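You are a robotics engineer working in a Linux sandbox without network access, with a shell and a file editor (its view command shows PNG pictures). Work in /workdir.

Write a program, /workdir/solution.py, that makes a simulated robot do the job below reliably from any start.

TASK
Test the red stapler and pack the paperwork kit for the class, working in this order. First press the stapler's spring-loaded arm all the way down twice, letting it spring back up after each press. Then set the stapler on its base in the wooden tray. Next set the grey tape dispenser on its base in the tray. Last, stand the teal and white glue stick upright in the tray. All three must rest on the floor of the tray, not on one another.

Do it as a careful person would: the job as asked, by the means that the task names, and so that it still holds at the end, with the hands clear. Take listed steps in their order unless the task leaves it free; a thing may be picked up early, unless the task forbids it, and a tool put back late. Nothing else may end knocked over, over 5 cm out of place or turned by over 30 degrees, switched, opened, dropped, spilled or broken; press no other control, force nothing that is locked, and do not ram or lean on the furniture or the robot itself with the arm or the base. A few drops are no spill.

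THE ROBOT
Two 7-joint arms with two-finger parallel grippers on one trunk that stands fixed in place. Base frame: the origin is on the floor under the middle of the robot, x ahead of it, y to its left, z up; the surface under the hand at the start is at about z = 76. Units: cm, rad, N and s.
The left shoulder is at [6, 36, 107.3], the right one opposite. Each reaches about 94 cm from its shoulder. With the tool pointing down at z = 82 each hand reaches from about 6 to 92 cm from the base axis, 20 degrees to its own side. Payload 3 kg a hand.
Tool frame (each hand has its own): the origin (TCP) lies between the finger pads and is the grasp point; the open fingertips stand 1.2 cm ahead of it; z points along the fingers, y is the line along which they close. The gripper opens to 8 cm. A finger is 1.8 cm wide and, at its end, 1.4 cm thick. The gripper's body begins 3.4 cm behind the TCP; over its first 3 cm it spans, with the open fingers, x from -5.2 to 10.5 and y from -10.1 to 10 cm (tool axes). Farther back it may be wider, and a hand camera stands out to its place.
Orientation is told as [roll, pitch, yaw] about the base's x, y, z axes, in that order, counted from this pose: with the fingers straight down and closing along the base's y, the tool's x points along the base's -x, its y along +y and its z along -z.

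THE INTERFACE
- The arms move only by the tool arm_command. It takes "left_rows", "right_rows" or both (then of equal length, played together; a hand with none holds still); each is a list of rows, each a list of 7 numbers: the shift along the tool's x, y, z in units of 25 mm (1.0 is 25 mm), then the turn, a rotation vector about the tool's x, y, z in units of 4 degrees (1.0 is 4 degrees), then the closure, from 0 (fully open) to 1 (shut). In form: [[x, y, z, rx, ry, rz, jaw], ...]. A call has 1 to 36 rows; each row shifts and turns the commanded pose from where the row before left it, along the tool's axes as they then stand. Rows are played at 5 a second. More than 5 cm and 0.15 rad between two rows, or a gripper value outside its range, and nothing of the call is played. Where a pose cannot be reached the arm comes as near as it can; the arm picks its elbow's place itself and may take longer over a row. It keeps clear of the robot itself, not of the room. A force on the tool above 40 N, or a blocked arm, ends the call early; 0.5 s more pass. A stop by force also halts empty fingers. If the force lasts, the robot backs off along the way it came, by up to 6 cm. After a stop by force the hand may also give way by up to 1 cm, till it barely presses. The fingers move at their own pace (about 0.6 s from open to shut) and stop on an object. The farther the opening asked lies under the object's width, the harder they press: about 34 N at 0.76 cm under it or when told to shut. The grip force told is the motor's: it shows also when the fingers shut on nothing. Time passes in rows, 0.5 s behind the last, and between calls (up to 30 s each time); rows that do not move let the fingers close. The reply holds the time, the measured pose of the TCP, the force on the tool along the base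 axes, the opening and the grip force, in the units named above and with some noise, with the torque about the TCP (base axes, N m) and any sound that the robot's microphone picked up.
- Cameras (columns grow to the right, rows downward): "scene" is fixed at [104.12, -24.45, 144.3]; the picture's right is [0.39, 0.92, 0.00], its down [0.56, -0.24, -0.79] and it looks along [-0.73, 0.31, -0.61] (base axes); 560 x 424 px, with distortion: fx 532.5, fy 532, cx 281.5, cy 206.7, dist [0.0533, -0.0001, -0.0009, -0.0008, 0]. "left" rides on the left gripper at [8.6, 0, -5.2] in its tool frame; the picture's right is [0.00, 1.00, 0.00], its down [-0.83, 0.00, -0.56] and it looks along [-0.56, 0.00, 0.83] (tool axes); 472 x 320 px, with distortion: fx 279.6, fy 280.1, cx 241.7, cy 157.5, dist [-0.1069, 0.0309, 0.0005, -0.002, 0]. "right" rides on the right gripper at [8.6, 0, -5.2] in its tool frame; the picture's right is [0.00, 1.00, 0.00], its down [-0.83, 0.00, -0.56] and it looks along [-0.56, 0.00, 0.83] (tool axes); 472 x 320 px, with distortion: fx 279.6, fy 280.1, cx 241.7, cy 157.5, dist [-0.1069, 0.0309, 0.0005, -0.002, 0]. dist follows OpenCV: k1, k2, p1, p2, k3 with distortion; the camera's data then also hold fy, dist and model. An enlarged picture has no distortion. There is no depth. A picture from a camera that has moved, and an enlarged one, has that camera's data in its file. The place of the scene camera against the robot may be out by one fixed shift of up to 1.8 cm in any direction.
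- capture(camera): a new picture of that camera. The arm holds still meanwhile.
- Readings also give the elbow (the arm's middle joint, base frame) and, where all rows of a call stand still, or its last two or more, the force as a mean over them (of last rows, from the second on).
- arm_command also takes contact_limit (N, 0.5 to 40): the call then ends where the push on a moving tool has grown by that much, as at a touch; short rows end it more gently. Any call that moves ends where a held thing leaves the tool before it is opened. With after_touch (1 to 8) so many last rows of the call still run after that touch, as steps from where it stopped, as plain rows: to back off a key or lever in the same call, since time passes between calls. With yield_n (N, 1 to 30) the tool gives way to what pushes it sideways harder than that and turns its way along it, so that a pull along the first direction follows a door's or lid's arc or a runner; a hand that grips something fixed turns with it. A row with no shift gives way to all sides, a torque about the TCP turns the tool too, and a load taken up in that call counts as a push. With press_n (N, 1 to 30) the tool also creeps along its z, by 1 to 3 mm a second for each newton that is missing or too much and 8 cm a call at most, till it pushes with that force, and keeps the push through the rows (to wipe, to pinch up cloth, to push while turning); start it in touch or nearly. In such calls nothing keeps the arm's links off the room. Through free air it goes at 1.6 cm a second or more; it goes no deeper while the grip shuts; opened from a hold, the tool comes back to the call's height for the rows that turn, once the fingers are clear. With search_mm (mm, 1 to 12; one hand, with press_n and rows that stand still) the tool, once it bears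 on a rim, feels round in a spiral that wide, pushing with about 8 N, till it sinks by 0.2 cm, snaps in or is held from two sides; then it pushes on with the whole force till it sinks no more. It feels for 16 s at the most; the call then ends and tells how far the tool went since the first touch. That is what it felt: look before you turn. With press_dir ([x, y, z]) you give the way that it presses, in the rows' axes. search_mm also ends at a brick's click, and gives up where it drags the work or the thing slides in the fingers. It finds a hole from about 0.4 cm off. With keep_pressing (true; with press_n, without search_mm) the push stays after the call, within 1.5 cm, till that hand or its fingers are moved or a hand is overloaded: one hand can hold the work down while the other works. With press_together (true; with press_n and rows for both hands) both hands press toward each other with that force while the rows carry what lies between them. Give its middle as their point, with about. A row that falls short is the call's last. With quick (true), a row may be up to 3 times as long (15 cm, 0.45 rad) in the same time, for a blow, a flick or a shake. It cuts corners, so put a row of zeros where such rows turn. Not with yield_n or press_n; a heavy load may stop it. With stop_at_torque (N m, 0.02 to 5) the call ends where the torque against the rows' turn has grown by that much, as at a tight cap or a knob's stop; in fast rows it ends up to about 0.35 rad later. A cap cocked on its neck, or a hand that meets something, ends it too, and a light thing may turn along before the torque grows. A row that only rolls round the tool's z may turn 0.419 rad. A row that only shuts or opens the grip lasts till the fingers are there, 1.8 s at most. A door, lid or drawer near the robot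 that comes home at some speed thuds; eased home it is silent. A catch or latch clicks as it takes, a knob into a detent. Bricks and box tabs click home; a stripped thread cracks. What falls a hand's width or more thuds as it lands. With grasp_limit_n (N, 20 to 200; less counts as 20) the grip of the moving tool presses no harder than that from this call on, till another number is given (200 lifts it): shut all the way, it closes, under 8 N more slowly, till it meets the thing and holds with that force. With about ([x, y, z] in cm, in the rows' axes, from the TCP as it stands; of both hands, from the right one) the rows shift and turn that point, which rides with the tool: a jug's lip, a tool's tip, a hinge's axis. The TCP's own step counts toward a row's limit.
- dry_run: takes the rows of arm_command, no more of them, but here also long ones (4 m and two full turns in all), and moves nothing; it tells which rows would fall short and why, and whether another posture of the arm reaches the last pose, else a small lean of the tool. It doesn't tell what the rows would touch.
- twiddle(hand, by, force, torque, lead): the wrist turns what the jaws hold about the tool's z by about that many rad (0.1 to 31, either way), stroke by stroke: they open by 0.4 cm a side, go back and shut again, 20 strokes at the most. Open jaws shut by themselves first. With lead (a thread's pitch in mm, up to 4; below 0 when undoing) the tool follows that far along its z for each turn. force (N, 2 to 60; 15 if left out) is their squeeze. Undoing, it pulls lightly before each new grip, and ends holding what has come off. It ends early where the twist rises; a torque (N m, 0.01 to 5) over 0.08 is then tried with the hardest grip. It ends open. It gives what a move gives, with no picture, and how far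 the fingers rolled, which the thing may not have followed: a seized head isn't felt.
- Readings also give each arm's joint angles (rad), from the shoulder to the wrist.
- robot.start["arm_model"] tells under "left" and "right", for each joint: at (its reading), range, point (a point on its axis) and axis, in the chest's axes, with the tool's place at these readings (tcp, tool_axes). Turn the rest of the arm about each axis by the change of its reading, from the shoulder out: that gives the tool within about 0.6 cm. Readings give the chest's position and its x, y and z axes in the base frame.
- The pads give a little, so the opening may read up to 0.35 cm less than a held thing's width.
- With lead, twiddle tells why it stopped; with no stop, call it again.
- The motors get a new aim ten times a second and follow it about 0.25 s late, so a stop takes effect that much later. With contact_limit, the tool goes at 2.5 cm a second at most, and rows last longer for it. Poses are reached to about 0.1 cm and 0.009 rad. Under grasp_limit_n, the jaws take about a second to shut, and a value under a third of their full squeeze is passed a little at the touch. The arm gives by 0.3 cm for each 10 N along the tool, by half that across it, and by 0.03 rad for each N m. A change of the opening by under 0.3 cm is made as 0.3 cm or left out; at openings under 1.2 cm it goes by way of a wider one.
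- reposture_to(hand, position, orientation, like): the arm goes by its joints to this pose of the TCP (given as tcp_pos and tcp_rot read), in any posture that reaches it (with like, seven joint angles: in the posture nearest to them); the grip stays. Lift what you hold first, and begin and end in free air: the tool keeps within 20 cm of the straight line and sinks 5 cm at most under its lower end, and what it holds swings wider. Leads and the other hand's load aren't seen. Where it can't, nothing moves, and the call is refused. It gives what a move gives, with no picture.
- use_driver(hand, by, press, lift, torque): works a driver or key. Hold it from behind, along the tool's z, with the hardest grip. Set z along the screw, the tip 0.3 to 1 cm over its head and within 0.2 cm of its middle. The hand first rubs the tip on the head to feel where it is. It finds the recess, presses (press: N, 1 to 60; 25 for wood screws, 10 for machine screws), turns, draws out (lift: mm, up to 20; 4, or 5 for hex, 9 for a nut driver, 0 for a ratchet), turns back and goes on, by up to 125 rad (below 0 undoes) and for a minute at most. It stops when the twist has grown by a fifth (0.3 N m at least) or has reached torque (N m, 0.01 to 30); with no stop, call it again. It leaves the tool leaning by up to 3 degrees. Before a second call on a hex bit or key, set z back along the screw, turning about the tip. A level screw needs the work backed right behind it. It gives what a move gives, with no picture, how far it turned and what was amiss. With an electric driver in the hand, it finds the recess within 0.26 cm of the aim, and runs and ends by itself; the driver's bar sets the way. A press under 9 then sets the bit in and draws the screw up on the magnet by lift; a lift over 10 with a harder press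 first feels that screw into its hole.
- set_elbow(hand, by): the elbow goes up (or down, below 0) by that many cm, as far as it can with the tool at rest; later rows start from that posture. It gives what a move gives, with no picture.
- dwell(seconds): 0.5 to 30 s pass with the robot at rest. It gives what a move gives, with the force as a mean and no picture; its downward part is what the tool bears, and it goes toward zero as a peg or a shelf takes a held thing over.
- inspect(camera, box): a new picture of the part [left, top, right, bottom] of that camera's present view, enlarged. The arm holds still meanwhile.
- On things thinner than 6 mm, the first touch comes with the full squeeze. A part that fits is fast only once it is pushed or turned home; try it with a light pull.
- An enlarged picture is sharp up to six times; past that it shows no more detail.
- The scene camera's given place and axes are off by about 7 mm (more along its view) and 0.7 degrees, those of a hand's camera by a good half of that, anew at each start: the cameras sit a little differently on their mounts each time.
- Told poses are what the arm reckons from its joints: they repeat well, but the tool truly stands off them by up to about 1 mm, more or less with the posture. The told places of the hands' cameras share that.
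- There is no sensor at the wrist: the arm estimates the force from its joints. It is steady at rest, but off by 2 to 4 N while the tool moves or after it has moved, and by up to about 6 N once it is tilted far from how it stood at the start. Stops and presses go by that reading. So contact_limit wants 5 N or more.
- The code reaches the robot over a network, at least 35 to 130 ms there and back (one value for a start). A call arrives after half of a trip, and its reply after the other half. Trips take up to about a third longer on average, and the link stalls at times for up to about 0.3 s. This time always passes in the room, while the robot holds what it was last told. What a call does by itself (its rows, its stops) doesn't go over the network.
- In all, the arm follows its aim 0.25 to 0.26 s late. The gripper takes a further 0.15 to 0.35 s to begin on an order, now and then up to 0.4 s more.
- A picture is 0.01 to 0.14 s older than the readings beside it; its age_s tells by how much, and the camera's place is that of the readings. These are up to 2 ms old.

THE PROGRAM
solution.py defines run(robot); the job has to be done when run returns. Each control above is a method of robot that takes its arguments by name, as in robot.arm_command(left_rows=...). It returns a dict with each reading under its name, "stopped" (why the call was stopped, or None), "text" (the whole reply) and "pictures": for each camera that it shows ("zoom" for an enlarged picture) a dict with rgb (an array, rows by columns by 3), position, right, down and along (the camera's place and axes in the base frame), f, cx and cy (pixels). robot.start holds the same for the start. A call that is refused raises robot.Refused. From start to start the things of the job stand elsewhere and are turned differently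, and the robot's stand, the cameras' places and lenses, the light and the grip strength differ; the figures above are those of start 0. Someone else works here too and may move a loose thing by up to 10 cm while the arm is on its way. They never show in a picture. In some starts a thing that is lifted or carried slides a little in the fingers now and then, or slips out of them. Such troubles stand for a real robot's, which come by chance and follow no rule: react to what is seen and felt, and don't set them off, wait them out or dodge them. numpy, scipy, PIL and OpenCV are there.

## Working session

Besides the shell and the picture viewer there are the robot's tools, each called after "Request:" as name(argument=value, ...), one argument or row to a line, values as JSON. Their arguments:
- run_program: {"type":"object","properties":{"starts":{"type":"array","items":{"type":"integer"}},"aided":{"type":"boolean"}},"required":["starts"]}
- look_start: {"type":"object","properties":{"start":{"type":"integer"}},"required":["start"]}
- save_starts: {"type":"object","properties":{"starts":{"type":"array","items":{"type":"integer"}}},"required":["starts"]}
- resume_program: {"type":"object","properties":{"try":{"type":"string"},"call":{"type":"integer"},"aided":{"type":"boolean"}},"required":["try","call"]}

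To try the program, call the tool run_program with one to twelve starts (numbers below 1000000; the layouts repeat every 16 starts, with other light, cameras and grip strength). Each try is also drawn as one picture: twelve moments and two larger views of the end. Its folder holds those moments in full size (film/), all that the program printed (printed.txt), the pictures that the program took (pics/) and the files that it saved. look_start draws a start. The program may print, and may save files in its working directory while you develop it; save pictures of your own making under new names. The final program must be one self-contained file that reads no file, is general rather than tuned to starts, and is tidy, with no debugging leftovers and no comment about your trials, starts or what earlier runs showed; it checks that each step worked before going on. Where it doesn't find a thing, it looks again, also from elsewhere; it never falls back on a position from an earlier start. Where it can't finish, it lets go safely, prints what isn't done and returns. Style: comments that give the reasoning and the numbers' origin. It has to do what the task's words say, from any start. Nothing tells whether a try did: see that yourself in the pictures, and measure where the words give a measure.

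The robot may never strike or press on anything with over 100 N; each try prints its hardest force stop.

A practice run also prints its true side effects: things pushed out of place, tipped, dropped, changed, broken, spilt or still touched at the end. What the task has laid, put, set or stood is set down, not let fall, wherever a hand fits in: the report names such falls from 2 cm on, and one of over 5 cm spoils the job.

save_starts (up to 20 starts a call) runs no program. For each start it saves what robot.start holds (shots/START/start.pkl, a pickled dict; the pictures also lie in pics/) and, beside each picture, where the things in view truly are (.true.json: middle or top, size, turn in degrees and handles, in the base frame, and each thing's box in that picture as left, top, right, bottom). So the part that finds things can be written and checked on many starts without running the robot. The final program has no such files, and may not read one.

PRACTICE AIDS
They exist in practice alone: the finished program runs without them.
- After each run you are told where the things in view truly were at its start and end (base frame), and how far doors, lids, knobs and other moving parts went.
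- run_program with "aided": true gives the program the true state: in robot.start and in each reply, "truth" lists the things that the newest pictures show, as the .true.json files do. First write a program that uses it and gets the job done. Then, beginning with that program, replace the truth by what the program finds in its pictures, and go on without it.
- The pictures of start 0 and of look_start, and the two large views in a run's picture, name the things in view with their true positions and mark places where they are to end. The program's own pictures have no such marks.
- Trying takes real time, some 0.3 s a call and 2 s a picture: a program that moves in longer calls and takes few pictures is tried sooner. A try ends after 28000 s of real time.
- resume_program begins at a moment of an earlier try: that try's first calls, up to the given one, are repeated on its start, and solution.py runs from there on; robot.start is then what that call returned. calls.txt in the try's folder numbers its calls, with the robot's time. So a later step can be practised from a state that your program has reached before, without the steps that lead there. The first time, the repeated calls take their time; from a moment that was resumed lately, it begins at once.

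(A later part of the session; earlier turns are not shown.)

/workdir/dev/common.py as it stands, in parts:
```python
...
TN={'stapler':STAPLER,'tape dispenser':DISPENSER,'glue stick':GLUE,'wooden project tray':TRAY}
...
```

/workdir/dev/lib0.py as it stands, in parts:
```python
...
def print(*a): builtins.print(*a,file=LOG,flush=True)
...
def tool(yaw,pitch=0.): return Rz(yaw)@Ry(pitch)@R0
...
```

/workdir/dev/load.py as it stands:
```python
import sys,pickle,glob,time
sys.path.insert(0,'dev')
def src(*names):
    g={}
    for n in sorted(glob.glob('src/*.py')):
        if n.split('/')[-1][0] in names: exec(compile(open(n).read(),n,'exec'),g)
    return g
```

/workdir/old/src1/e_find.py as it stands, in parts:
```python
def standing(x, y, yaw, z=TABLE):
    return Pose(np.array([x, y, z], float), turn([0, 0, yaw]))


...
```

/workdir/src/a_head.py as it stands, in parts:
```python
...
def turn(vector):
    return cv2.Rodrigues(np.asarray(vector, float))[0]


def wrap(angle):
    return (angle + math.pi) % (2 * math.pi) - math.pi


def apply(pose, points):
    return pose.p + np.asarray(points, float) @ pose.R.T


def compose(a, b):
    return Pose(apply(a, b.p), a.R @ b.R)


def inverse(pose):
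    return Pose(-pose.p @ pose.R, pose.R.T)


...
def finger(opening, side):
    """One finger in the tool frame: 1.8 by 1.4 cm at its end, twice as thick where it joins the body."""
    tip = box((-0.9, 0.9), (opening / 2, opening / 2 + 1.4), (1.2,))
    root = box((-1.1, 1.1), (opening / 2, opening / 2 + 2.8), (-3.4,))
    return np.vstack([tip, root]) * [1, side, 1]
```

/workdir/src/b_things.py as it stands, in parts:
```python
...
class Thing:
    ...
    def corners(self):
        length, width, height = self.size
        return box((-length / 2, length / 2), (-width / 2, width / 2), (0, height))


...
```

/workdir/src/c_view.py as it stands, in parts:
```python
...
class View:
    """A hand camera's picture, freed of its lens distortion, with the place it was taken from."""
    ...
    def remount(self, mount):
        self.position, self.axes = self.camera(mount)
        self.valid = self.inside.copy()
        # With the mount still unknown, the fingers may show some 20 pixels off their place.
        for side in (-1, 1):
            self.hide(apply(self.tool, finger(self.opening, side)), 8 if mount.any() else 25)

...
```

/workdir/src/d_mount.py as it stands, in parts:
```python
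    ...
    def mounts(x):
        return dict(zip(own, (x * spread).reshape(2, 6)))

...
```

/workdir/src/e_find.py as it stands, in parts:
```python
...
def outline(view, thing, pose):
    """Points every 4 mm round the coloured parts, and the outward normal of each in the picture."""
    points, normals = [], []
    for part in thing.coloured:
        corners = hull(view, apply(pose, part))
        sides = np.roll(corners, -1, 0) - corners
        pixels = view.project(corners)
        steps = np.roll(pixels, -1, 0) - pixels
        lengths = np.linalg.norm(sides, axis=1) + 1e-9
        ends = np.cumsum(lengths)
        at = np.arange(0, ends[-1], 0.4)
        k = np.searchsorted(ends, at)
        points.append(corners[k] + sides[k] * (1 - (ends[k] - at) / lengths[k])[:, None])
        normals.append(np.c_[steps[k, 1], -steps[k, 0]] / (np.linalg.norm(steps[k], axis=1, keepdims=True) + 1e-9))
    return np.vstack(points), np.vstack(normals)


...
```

```bash
cd /workdir && python3 - <<'E'
s=open('src/e_find.py').read()
s=s.replace("at = np.arange(0, ends[-1], 0.4)","at = np.arange(0, ends[-1], min(0.4, ends[-1] / 80))").replace('"""Points every 4 mm round the coloured parts,','"""Points at most 4 mm apart round the coloured parts,')
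open('src/e_find.py','w').write(s)
E
cat > src/f_arms.py <<'E'
# ---------------------------------------------------------------- the arms
# An aim is [x, y, z, yaw, pitch] of the TCP. The fingers always close along a level line; a pitch below
# zero leans them forward. The yaw is not wrapped, so that a straight way between two aims never winds
# the wrist through its stop.

SIDES = {"left": 1, "right": -1}
TOOL_DOWN = np.diag([-1.0, 1.0, -1.0])      # the tool's axes with the fingers straight down
CAMERA, CAMERA_LOOKS = np.array([8.6, 0.0, -5.2]), np.array([-0.56, 0.0, 0.83])     # in the tool frame
OPEN = 8.0
TOUCH = 7.0                                 # N; the force reading wanders by up to 4 N while the arm moves


class Setback(Exception):
    """A step did not go as planned."""


def shoulder(hand):
    return np.array([6.0, 36.0 * SIDES[hand], 107.3])


def easy_yaw(hand, point):
    """The yaw in the middle of the wrist's range: 45 degrees inward of the arm's own bearing."""
    x, y = point[:2] - shoulder(hand)[:2]
    return math.atan2(y, x) - SIDES[hand] * math.pi / 4


def tool_pose(aim):
    return Pose(aim[:3], turn([0, 0, aim[3]]) @ turn([0, aim[4], 0]) @ TOOL_DOWN)


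def aim_for(hand, pose):
    """The aim that comes nearest to a pose of the tool."""
    yaw, easy = math.atan2(-pose.R[0, 1], pose.R[1, 1]), easy_yaw(hand, pose.p)
    fingers = pose.R[:, 2] @ turn([0, 0, yaw])
    return np.r_[pose.p, easy + wrap(yaw - easy), math.atan2(-fingers[0], -fingers[2])]


def raised(aim, height):
    return aim + np.r_[height * UP, 0, 0]


def backed(aim, back, aside=0.0):
    """The aim drawn back along the fingers, and shifted toward the camera's side."""
    return np.r_[apply(tool_pose(aim), [aside, 0, -back]), aim[3:]]


def effort(hand, aim):
    """Near 0 for an easy aim; grows toward the limits of the arm, and is endless beyond them."""
    # From the arm model: the wrist lies 20.7 cm behind the TCP and 8.8 cm toward the arm, it gets 71.9 cm
    # from the shoulder, and the last joint turns 2.87 rad either way.
    pose = tool_pose(aim)
    to_shoulder = (shoulder(hand) - pose.p) @ pose.R + [0, 0, 20.7]
    reach = math.hypot(math.hypot(*to_shoulder[:2]) - 8.8, to_shoulder[2])
    twist = abs(aim[3] - easy_yaw(hand, aim))
    if reach > 70.5 or twist > 2.6:
        return math.inf
    return (reach / 70.5) ** 2 + (reach / 70.5) ** 20 + (twist / 2.6) ** 4 + 2 * aim[4] ** 2


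class Arms:
    """Moves the hands by absolute aims, works the fingers and takes the pictures."""

    def __init__(self, robot):
        self.robot, self.readings = robot, dict(robot.start)
        self.closure = dict.fromkeys(SIDES, 0.0)
        self.mounts = dict.fromkeys(SIDES, np.zeros(6))

    def call(self, control, **arguments):
        try:
            reply = getattr(self.robot, control)(**arguments)
        except self.robot.Refused as refusal:
            raise Setback(f"{control} was refused: {refusal}") from refusal
        self.readings.update({key: reply[key] for key in self.readings.keys() & reply.keys()})
        return reply

    def pose(self, hand):
        turned = Rotation.from_euler("xyz", self.readings[hand + "_tcp_rot"]).as_matrix()
        return Pose(np.array(self.readings[hand + "_tcp_pos"], float), turned @ TOOL_DOWN)

    def aim(self, hand):
        return aim_for(hand, self.pose(hand))

    def opening(self, hand):
        return self.readings[hand + "_width"]

    def still(self, hand, count=1):
        return [[0.0] * 6 + [self.closure[hand]]] * count

    def rows(self, hand, aims, step, swing):
        """Rows of at most `step` cm and `swing` rad that lead straight through the aims."""
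        rows, pose, here = [], self.pose(hand), self.aim(hand)
        for there in aims:
            way = there - here
            count = max(1, math.ceil(max(np.linalg.norm(way[:3]) / step, np.linalg.norm(way[3:]) / swing)))
            for aim in np.linspace(here, there, count + 1)[1:]:
                change, pose = compose(inverse(pose), tool_pose(aim)), tool_pose(aim)
                rotation = Rotation.from_matrix(change.R).as_rotvec(degrees=True)
                rows.append(np.r_[change.p / 2.5, rotation / 4, self.closure[hand]].tolist())
            here = there
        return rows

    def play(self, rows, **options):
        """Plays each hand's rows, in calls of 36, and tells why they were stopped, if they were."""
        count = max(map(len, rows.values()))
        rows = {hand + "_rows": own + self.still(hand, count - len(own)) for hand, own in rows.items()}
        for first in range(0, count, 36):
            reply = self.call("arm_command", **{key: own[first:first + 36] for key, own in rows.items()}, **options)
            if reply["stopped"]:
                return reply["stopped"]
        return None

    def move(self, hand, aim, step=3.5, swing=0.12):
        """Goes through free air. A second go takes out what a load or an earlier push left over."""
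        for _ in range(2):
            stopped = self.play({hand: self.rows(hand, [aim], step, swing)})
            if stopped:
                raise Setback(stopped)
            miss = abs(self.aim(hand) - aim)
            if miss[:3].max() < 0.35 and miss[3:].max() < 0.03:
                return
        if miss[:3].max() > 1.0 or miss[3:].max() > 0.1:
            raise Setback(f"the {hand} hand fell short")

    def feel(self, hand, aim, step):
        """Goes slowly toward the aim and tells whether it touched something on the way."""
        stopped = self.play({hand: self.rows(hand, [aim], step, 0.05)}, contact_limit=TOUCH)
        if stopped and "left the tool" in stopped:
            raise Setback(stopped)
        return bool(stopped)

    def can_reach(self, hand, aims):
        reply = self.call("dry_run", **{hand + "_rows": self.rows(hand, aims, 20.0, 0.6)[:36]})
        return not reply.get(f"{hand} hand would fall short")

    def set_fingers(self, hand, opening):
        self.closure[hand] = float(np.clip(1 - opening / OPEN, 0, 1))
        self.play({hand: self.still(hand)})

    def look(self, hand):
        view = View(self.call("capture", camera=hand)["pictures"][hand], hand, self.pose(hand), self.opening(hand))
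        view.remount(self.mounts[hand])
        return view
E
cat > src/g_plan.py <<'E'
# ---------------------------------------------------------------- planning
# There are several ways to do each step: either hand, the camera toward either end, several places in
# the tray. The hand is 20 cm wide and reaches lower than the glue stick's top, so they are ranked by
# the room they leave as well as by the arm's effort.

BODY = box((-5.2, 10.5), (-10.1, 10.1), (-3.4, -12.0))      # the gripper's body in the tool frame
RELEASE = 1.2                               # the fingers open this much wider to let go
WALL_GAP = 1.3                              # room left to the tray's walls, about four times the error
Route = namedtuple("Route", "cost lifted over goal slot")


def solids(thing, pose):
    """The boxes that a thing fills, each as (corners, axes)."""
    parts = [thing.corners()]
    if thing is TRAY:
        (x, y), heights = INSIDE, (0, TRAY.size[2])
        parts = [part * [side, side, 1] for side in (-1, 1) for part in (
            box((x, x + BOARD), (-y, y), heights), box((-x - BOARD, x + BOARD), (y, y + BOARD), heights))]
    return [(apply(pose, part), pose.R) for part in parts]


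def hand_solids(aim, opening):
    pose = tool_pose(aim)
    return [(apply(pose, part), pose.R) for part in (BODY, finger(opening, -1), finger(opening, 1))]


def clearance(these, those):
    """The least gap between two sets of solids, measured along their own axes; below 0 they overlap."""
    least = math.inf
    for (a, a_axes), (b, b_axes) in itertools.product(these, those):
        axes = np.hstack([a_axes, b_axes])
        a, b = a @ axes, b @ axes
        least = min(least, np.maximum(a.min(0) - b.max(0), b.min(0) - a.max(0)).max())
    return least


def crowding(gap):
    """The cost of a gap: none from 1.5 cm on, and more than any effort once it nears the error of 3 mm."""
    return max(0.0, 1.5 - gap) + 20 * max(0.0, 0.4 - gap)


def obstacles(poses, but):
    return [solid for thing, pose in poses.items() if thing is not but for solid in solids(thing, pose)]


def aims_at(thing, pose, point):
    """All (hand, aim) with the TCP at this point of the thing and the fingers closing across it."""
    if thing is GLUE:
        # It is round, so any yaw will do, and the hand may lean to reach a far one.
        turns = [turn([0, 0, yaw]) @ turn([0, pitch, 0])
                 for yaw in np.radians(range(0, 360, 30)) for pitch in (0, -0.25, 0.25, -0.5, 0.5)]
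    else:
        turns = [pose.R, pose.R @ turn([0, 0, math.pi])]
    return [(hand, aim_for(hand, Pose(apply(pose, point), R @ TOOL_DOWN))) for hand in SIDES for R in turns]


def ranked(choices, poses, thing, opening):
    """(cost, hand, aim) for the choices within reach, best first."""
    around = obstacles(poses, thing)
    costs = [(effort(hand, aim), hand, aim) for hand, aim in choices]
    return sorted(((cost + crowding(clearance(hand_solids(aim, opening), around)), hand, aim)
                   for cost, hand, aim in costs if cost < math.inf), key=lambda choice: choice[0])


def slots(thing, poses):
    """Free places in the tray, as (cost, pose).

    The stapler and the dispenser go into two corners at one end, along the long walls. That leaves 3.6 cm
    between them for a finger, and a strip of 6.5 cm at the other end for the glue stick.
    """
    tray, around = poses[TRAY], obstacles(poses, thing)
    if thing is GLUE:
        spots = itertools.product((-8.3, -4.0, 0.0, 4.0, 8.3), (-4.0, -2.0, 0.0, 2.0, 4.0))
    else:
        x, y = INSIDE - WALL_GAP - np.array(thing.size[:2]) / 2
        spots = itertools.product((-x, x), (-y, y))
    packed = [apply(inverse(tray), poses[other].p) for other in KIT[:KIT.index(thing)]]
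    free = []
    for x, y in spots:
        slot = compose(tray, standing(x, y, 0.0, BOARD))
        gap = clearance(solids(thing, slot), around)
        if gap > 0.5:
            staggered = thing is DISPENSER and x * packed[0][0] < 0
            free.append((5.0 * staggered + (max(0.0, 2.5 - gap) if thing is GLUE else 0.0), slot))
    return sorted(free, key=lambda each: each[0])[:4]


def routes(hand, start, thing, hold, poses, places):
    """The ways to take a thing, held at `hold` in the tool frame, from the aim `start` to one of the places."""
    around, found = obstacles(poses, thing), []
    spins = np.radians(range(0, 360, 30 if thing is GLUE else 180))
    goals = [(cost, slot, aim_for(hand, compose(compose(slot, standing(0, 0, spin, 0.0)), inverse(hold))))
             for cost, slot in places for spin in spins]
    for cost, slot, goal in goals:
        cost += effort(hand, goal) + 0.2 * abs(goal[3] - start[3]) + 0.01 * np.linalg.norm(goal[:2] - start[:2])
        if cost < math.inf:
            cost += crowding(clearance(hand_solids(goal, thing.width + RELEASE), around))
            found.append((cost, slot, goal))
    for cost, slot, goal in sorted(found, key=lambda each: each[0])[:4]:
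        # Carry as low as the things on the way allow, so that what slips doesn't fall far. The glue stick
        # can slide some way down its long cap and still be held, so it gets more room under it.
        spare = 2.5 if thing is GLUE else 1.6
        foot = slot.p[2] - TABLE
        for height in TRAY.size[2] + spare + np.arange(0.0, 8.0, 1.0):
            over = raised(goal, height - foot)
            lifted = np.r_[start[:2], over[2], start[3] + 0.0, over[4]]
            way = np.linspace(lifted, over, 2 + int(np.linalg.norm(over[:2] - lifted[:2]) / 3 + 4 * abs(over[3] - lifted[3])))
            if all(clearance(solids(thing, compose(tool_pose(aim), hold)), around) > 1.5
                   and clearance(hand_solids(aim, thing.width), around) > 0.8 for aim in way):
                break
        cost += 0.15 * height + max(effort(hand, aim) for aim in way)
        if cost < math.inf:
            yield Route(cost, lifted, over, goal, compose(tool_pose(goal), hold))


def transfers(thing, poses, places):
    """(cost, hand, grasp, route) for the ways to take a thing to one of the places, best first."""
    found = []
    for cost, hand, grasp in ranked(aims_at(thing, poses[thing], thing.grip), poses, thing, OPEN)[:6]:
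        hold = compose(inverse(tool_pose(grasp)), poses[thing])
        found += [(cost + route.cost, hand, grasp, route) for route in routes(hand, grasp, thing, hold, poses, places)]
    return sorted(found, key=lambda each: each[0])


def places_for(thing, poses):
    """The thing's slots. The stapler's choice settles the other two, so their cost counts toward it."""
    places = slots(thing, poses)
    if thing is not STAPLER:
        return places
    weighed = []
    for cost, slot in places:
        later = {**poses, STAPLER: slot}
        for other in (DISPENSER, GLUE):
            ways = transfers(other, later, slots(other, later)[:2])
            cost += ways[0][0] if ways else 50.0
            if ways:
                later[other] = ways[0][3].slot
        weighed.append((cost, slot))
    return weighed
E
cat > dev/t10.py <<'E'
from common import *
import json
def layout(k):
    T={}
    for f in glob.glob(f'shots/{k}/pics/*.true.json'):
        j=json.load(open(f)); j=j['things'] if isinstance(j,dict) else j
        for t in j: T[t['name']]=t
    P={th:standing(*T[n]['centre'][:2],math.radians(T[n]['yaw'])) for n,th in TN.items() if n in T}
    if TRAY not in P: P[TRAY]=standing(*T['tray']['top'][:2],math.radians(T['tray']['yaw']))
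    return P
if __name__=='__main__':
  for k in range(16):
    P=layout(k); t=time.time(); o=[]
    for th in KIT:
        w=transfers(th,P,places_for(th,P))
        if not w: o.append('NONE'); continue
        c,h,g,r=w[0]; ar=obstacles(P,th)
        o.append('%s tw%4.1f>%4.1f p%4.1f h%4.1f gap %4.1f %4.1f %s'%(h[0],g[3]-easy_yaw(h,g),r.goal[3]-easy_yaw(h,r.goal),g[4],r.over[2]-r.goal[2]+.6,clearance(hand_solids(g,8),ar),clearance(hand_solids(r.goal,th.width+1.2),ar),apply(inverse(P[TRAY]),r.slot.p)[:2].round(0)))
        P[th]=r.slot
    print(k,' | '.join(o),'%.1fs'%(time.time()-t))
E
python3 dev/t9.py | grep -A3 "^glue stick"; python3 dev/t10.py
```

```text
glue stick
[[ 0.76 -0.64 -0.12 -0.09 -0.15 -0.99  0.05]
 [ 0.99  0.91 -0.01  0.    0.04 -0.    0.12]
 [ 1.    0.99  0.15  0.12  0.3   0.12  0.37]]
0 l tw-0.2>-0.1 p-0.0 h 4.4 gap  4.6  0.6 [3. 5.] | r tw-0.2> 0.1 p-0.0 h 8.4 gap  7.7  0.2 [ 3. -4.] | l tw-0.4>-0.4 p-0.0 h 8.3 gap  4.0  1.5 [-8. -4.] 2.0s
1 l tw-0.9> 0.3 p-0.0 h 8.4 gap  0.9  0.6 [-3. -5.] | r tw 0.7> 0.8 p-0.0 h 4.4 gap  8.7  0.2 [-3.  4.] | l tw 0.1> 0.3 p-0.0 h 5.3 gap  3.3  2.2 [8. 0.] 1.7s
2 l tw-1.4>-0.6 p-0.0 h 4.4 gap 11.0  0.6 [-3.  5.] | r tw 0.3>-0.3 p-0.0 h 5.4 gap  4.8  0.2 [-3. -4.] | l tw 0.6>-0.8 p-0.5 h 5.3 gap  4.9  2.0 [8. 2.] 1.2s
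3 l tw-0.7>-1.5 p-0.0 h 4.4 gap  4.6  0.6 [ 3. -5.] | r tw 1.1>-1.3 p-0.0 h 4.4 gap  7.5  0.2 [3. 4.] | l tw 0.7> 1.4 p-0.0 h 5.3 gap  3.3  2.0 [-8. -4.] 1.9s
4 l tw 1.2>-0.1 p-0.0 h 4.4 gap  5.6  0.6 [ 3. -5.] | r tw 0.6> 0.1 p-0.0 h 5.4 gap 11.5  0.2 [3. 4.] | l tw-0.5>-0.2 p-0.0 h 5.3 gap  7.0  2.2 [-8. -4.] 1.6s
5 l tw 0.1> 0.1 p-0.0 h 4.4 gap  4.6  0.6 [3. 5.] | l tw-0.2> 0.0 p-0.0 h 8.4 gap  4.8  0.2 [ 3. -4.] | l tw 0.2> 0.4 p-0.0 h10.3 gap  1.6  1.6 [-8. -4.] 1.7s
6 l tw 0.3> 0.9 p-0.0 h 4.4 gap 12.6  0.6 [-3. -5.] | r tw-0.6>-1.8 p-0.0 h 4.4 gap 10.5  0.2 [-3.  4.] | l tw 0.7> 1.2 p-0.2 h 8.3 gap  1.4  1.5 [ 8. -4.] 2.1s
7 l tw-0.2>-1.4 p-0.0 h 4.4 gap  9.4  0.6 [3. 5.] | r tw 0.4>-1.0 p-0.0 h 5.4 gap 22.6  0.2 [ 3. -4.] | r tw-0.5>-0.8 p-0.0 h10.3 gap  7.9  1.6 [-8. -4.] 2.8s
8 l tw-0.9>-0.3 p-0.0 h 4.4 gap  8.1  0.6 [-3. -5.] | r tw 0.7> 0.1 p-0.0 h 4.4 gap  7.5  0.2 [-3.  4.] | l tw 1.2>-0.1 p-0.5 h 8.3 gap  4.9  1.3 [8. 0.] 2.8s
9 l tw-0.2>-0.2 p-0.0 h 4.4 gap  4.6  0.6 [ 3. -5.] | r tw-0.1> 0.2 p-0.0 h 5.4 gap 16.6  0.2 [3. 4.] | l tw-0.5>-0.1 p-0.0 h 5.3 gap  3.3  1.4 [-8. -4.] 1.1s
10 l tw 0.6> 1.1 p-0.0 h 4.4 gap  4.6  0.6 [-3.  5.] | r tw 0.3> 1.6 p-0.0 h 4.4 gap 21.3  0.2 [-3. -4.] | l tw 0.8> 1.0 p-0.0 h 5.3 gap  2.9  1.7 [ 8. -2.] 2.3s
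11 l tw-1.0>-0.7 p-0.0 h 4.4 gap 14.4  0.6 [-3.  5.] | r tw-0.1>-0.3 p-0.0 h 5.4 gap  9.3  0.2 [-3. -4.] | l tw-1.4>-1.0 p 0.2 h 5.3 gap  2.4  1.8 [ 8. -4.] 2.0s
12 l tw 0.9>-0.2 p-0.0 h 4.4 gap  1.6  0.6 [ 3. -5.] | r tw-0.9> 0.0 p-0.0 h 4.4 gap 13.1  0.2 [3. 4.] | l tw-0.4>-0.4 p-0.0 h 5.3 gap  2.9  2.1 [-8. -4.] 1.7s
13 l tw 0.7> 1.4 p-0.0 h 4.4 gap  3.3  0.6 [-3.  5.] | r tw-1.0>-1.4 p-0.0 h 4.4 gap 10.7  0.2 [-3. -4.] | r tw-0.7>-0.8 p-0.2 h 5.3 gap  5.2  0.8 [ 8. -2.] 2.5s
14 l tw 0.6> 1.3 p-0.0 h 4.4 gap  4.6  0.6 [-3. -5.] | r tw 0.6>-1.4 p-0.0 h 4.4 gap 22.3  0.2 [-3.  4.] | l tw 0.6> 1.3 p-0.5 h10.3 gap  3.5  1.6 [ 8. -4.] 2.2s
15 l tw 1.1>-0.5 p-0.0 h 4.4 gap  3.8  0.6 [-3. -5.] | r tw 0.1>-0.1 p-0.0 h 5.4 gap  7.9  0.2 [-3.  4.] | r tw-0.0>-0.3 p-0.0 h 5.3 gap  4.8  1.7 [ 8. -4.] 1.2s
```

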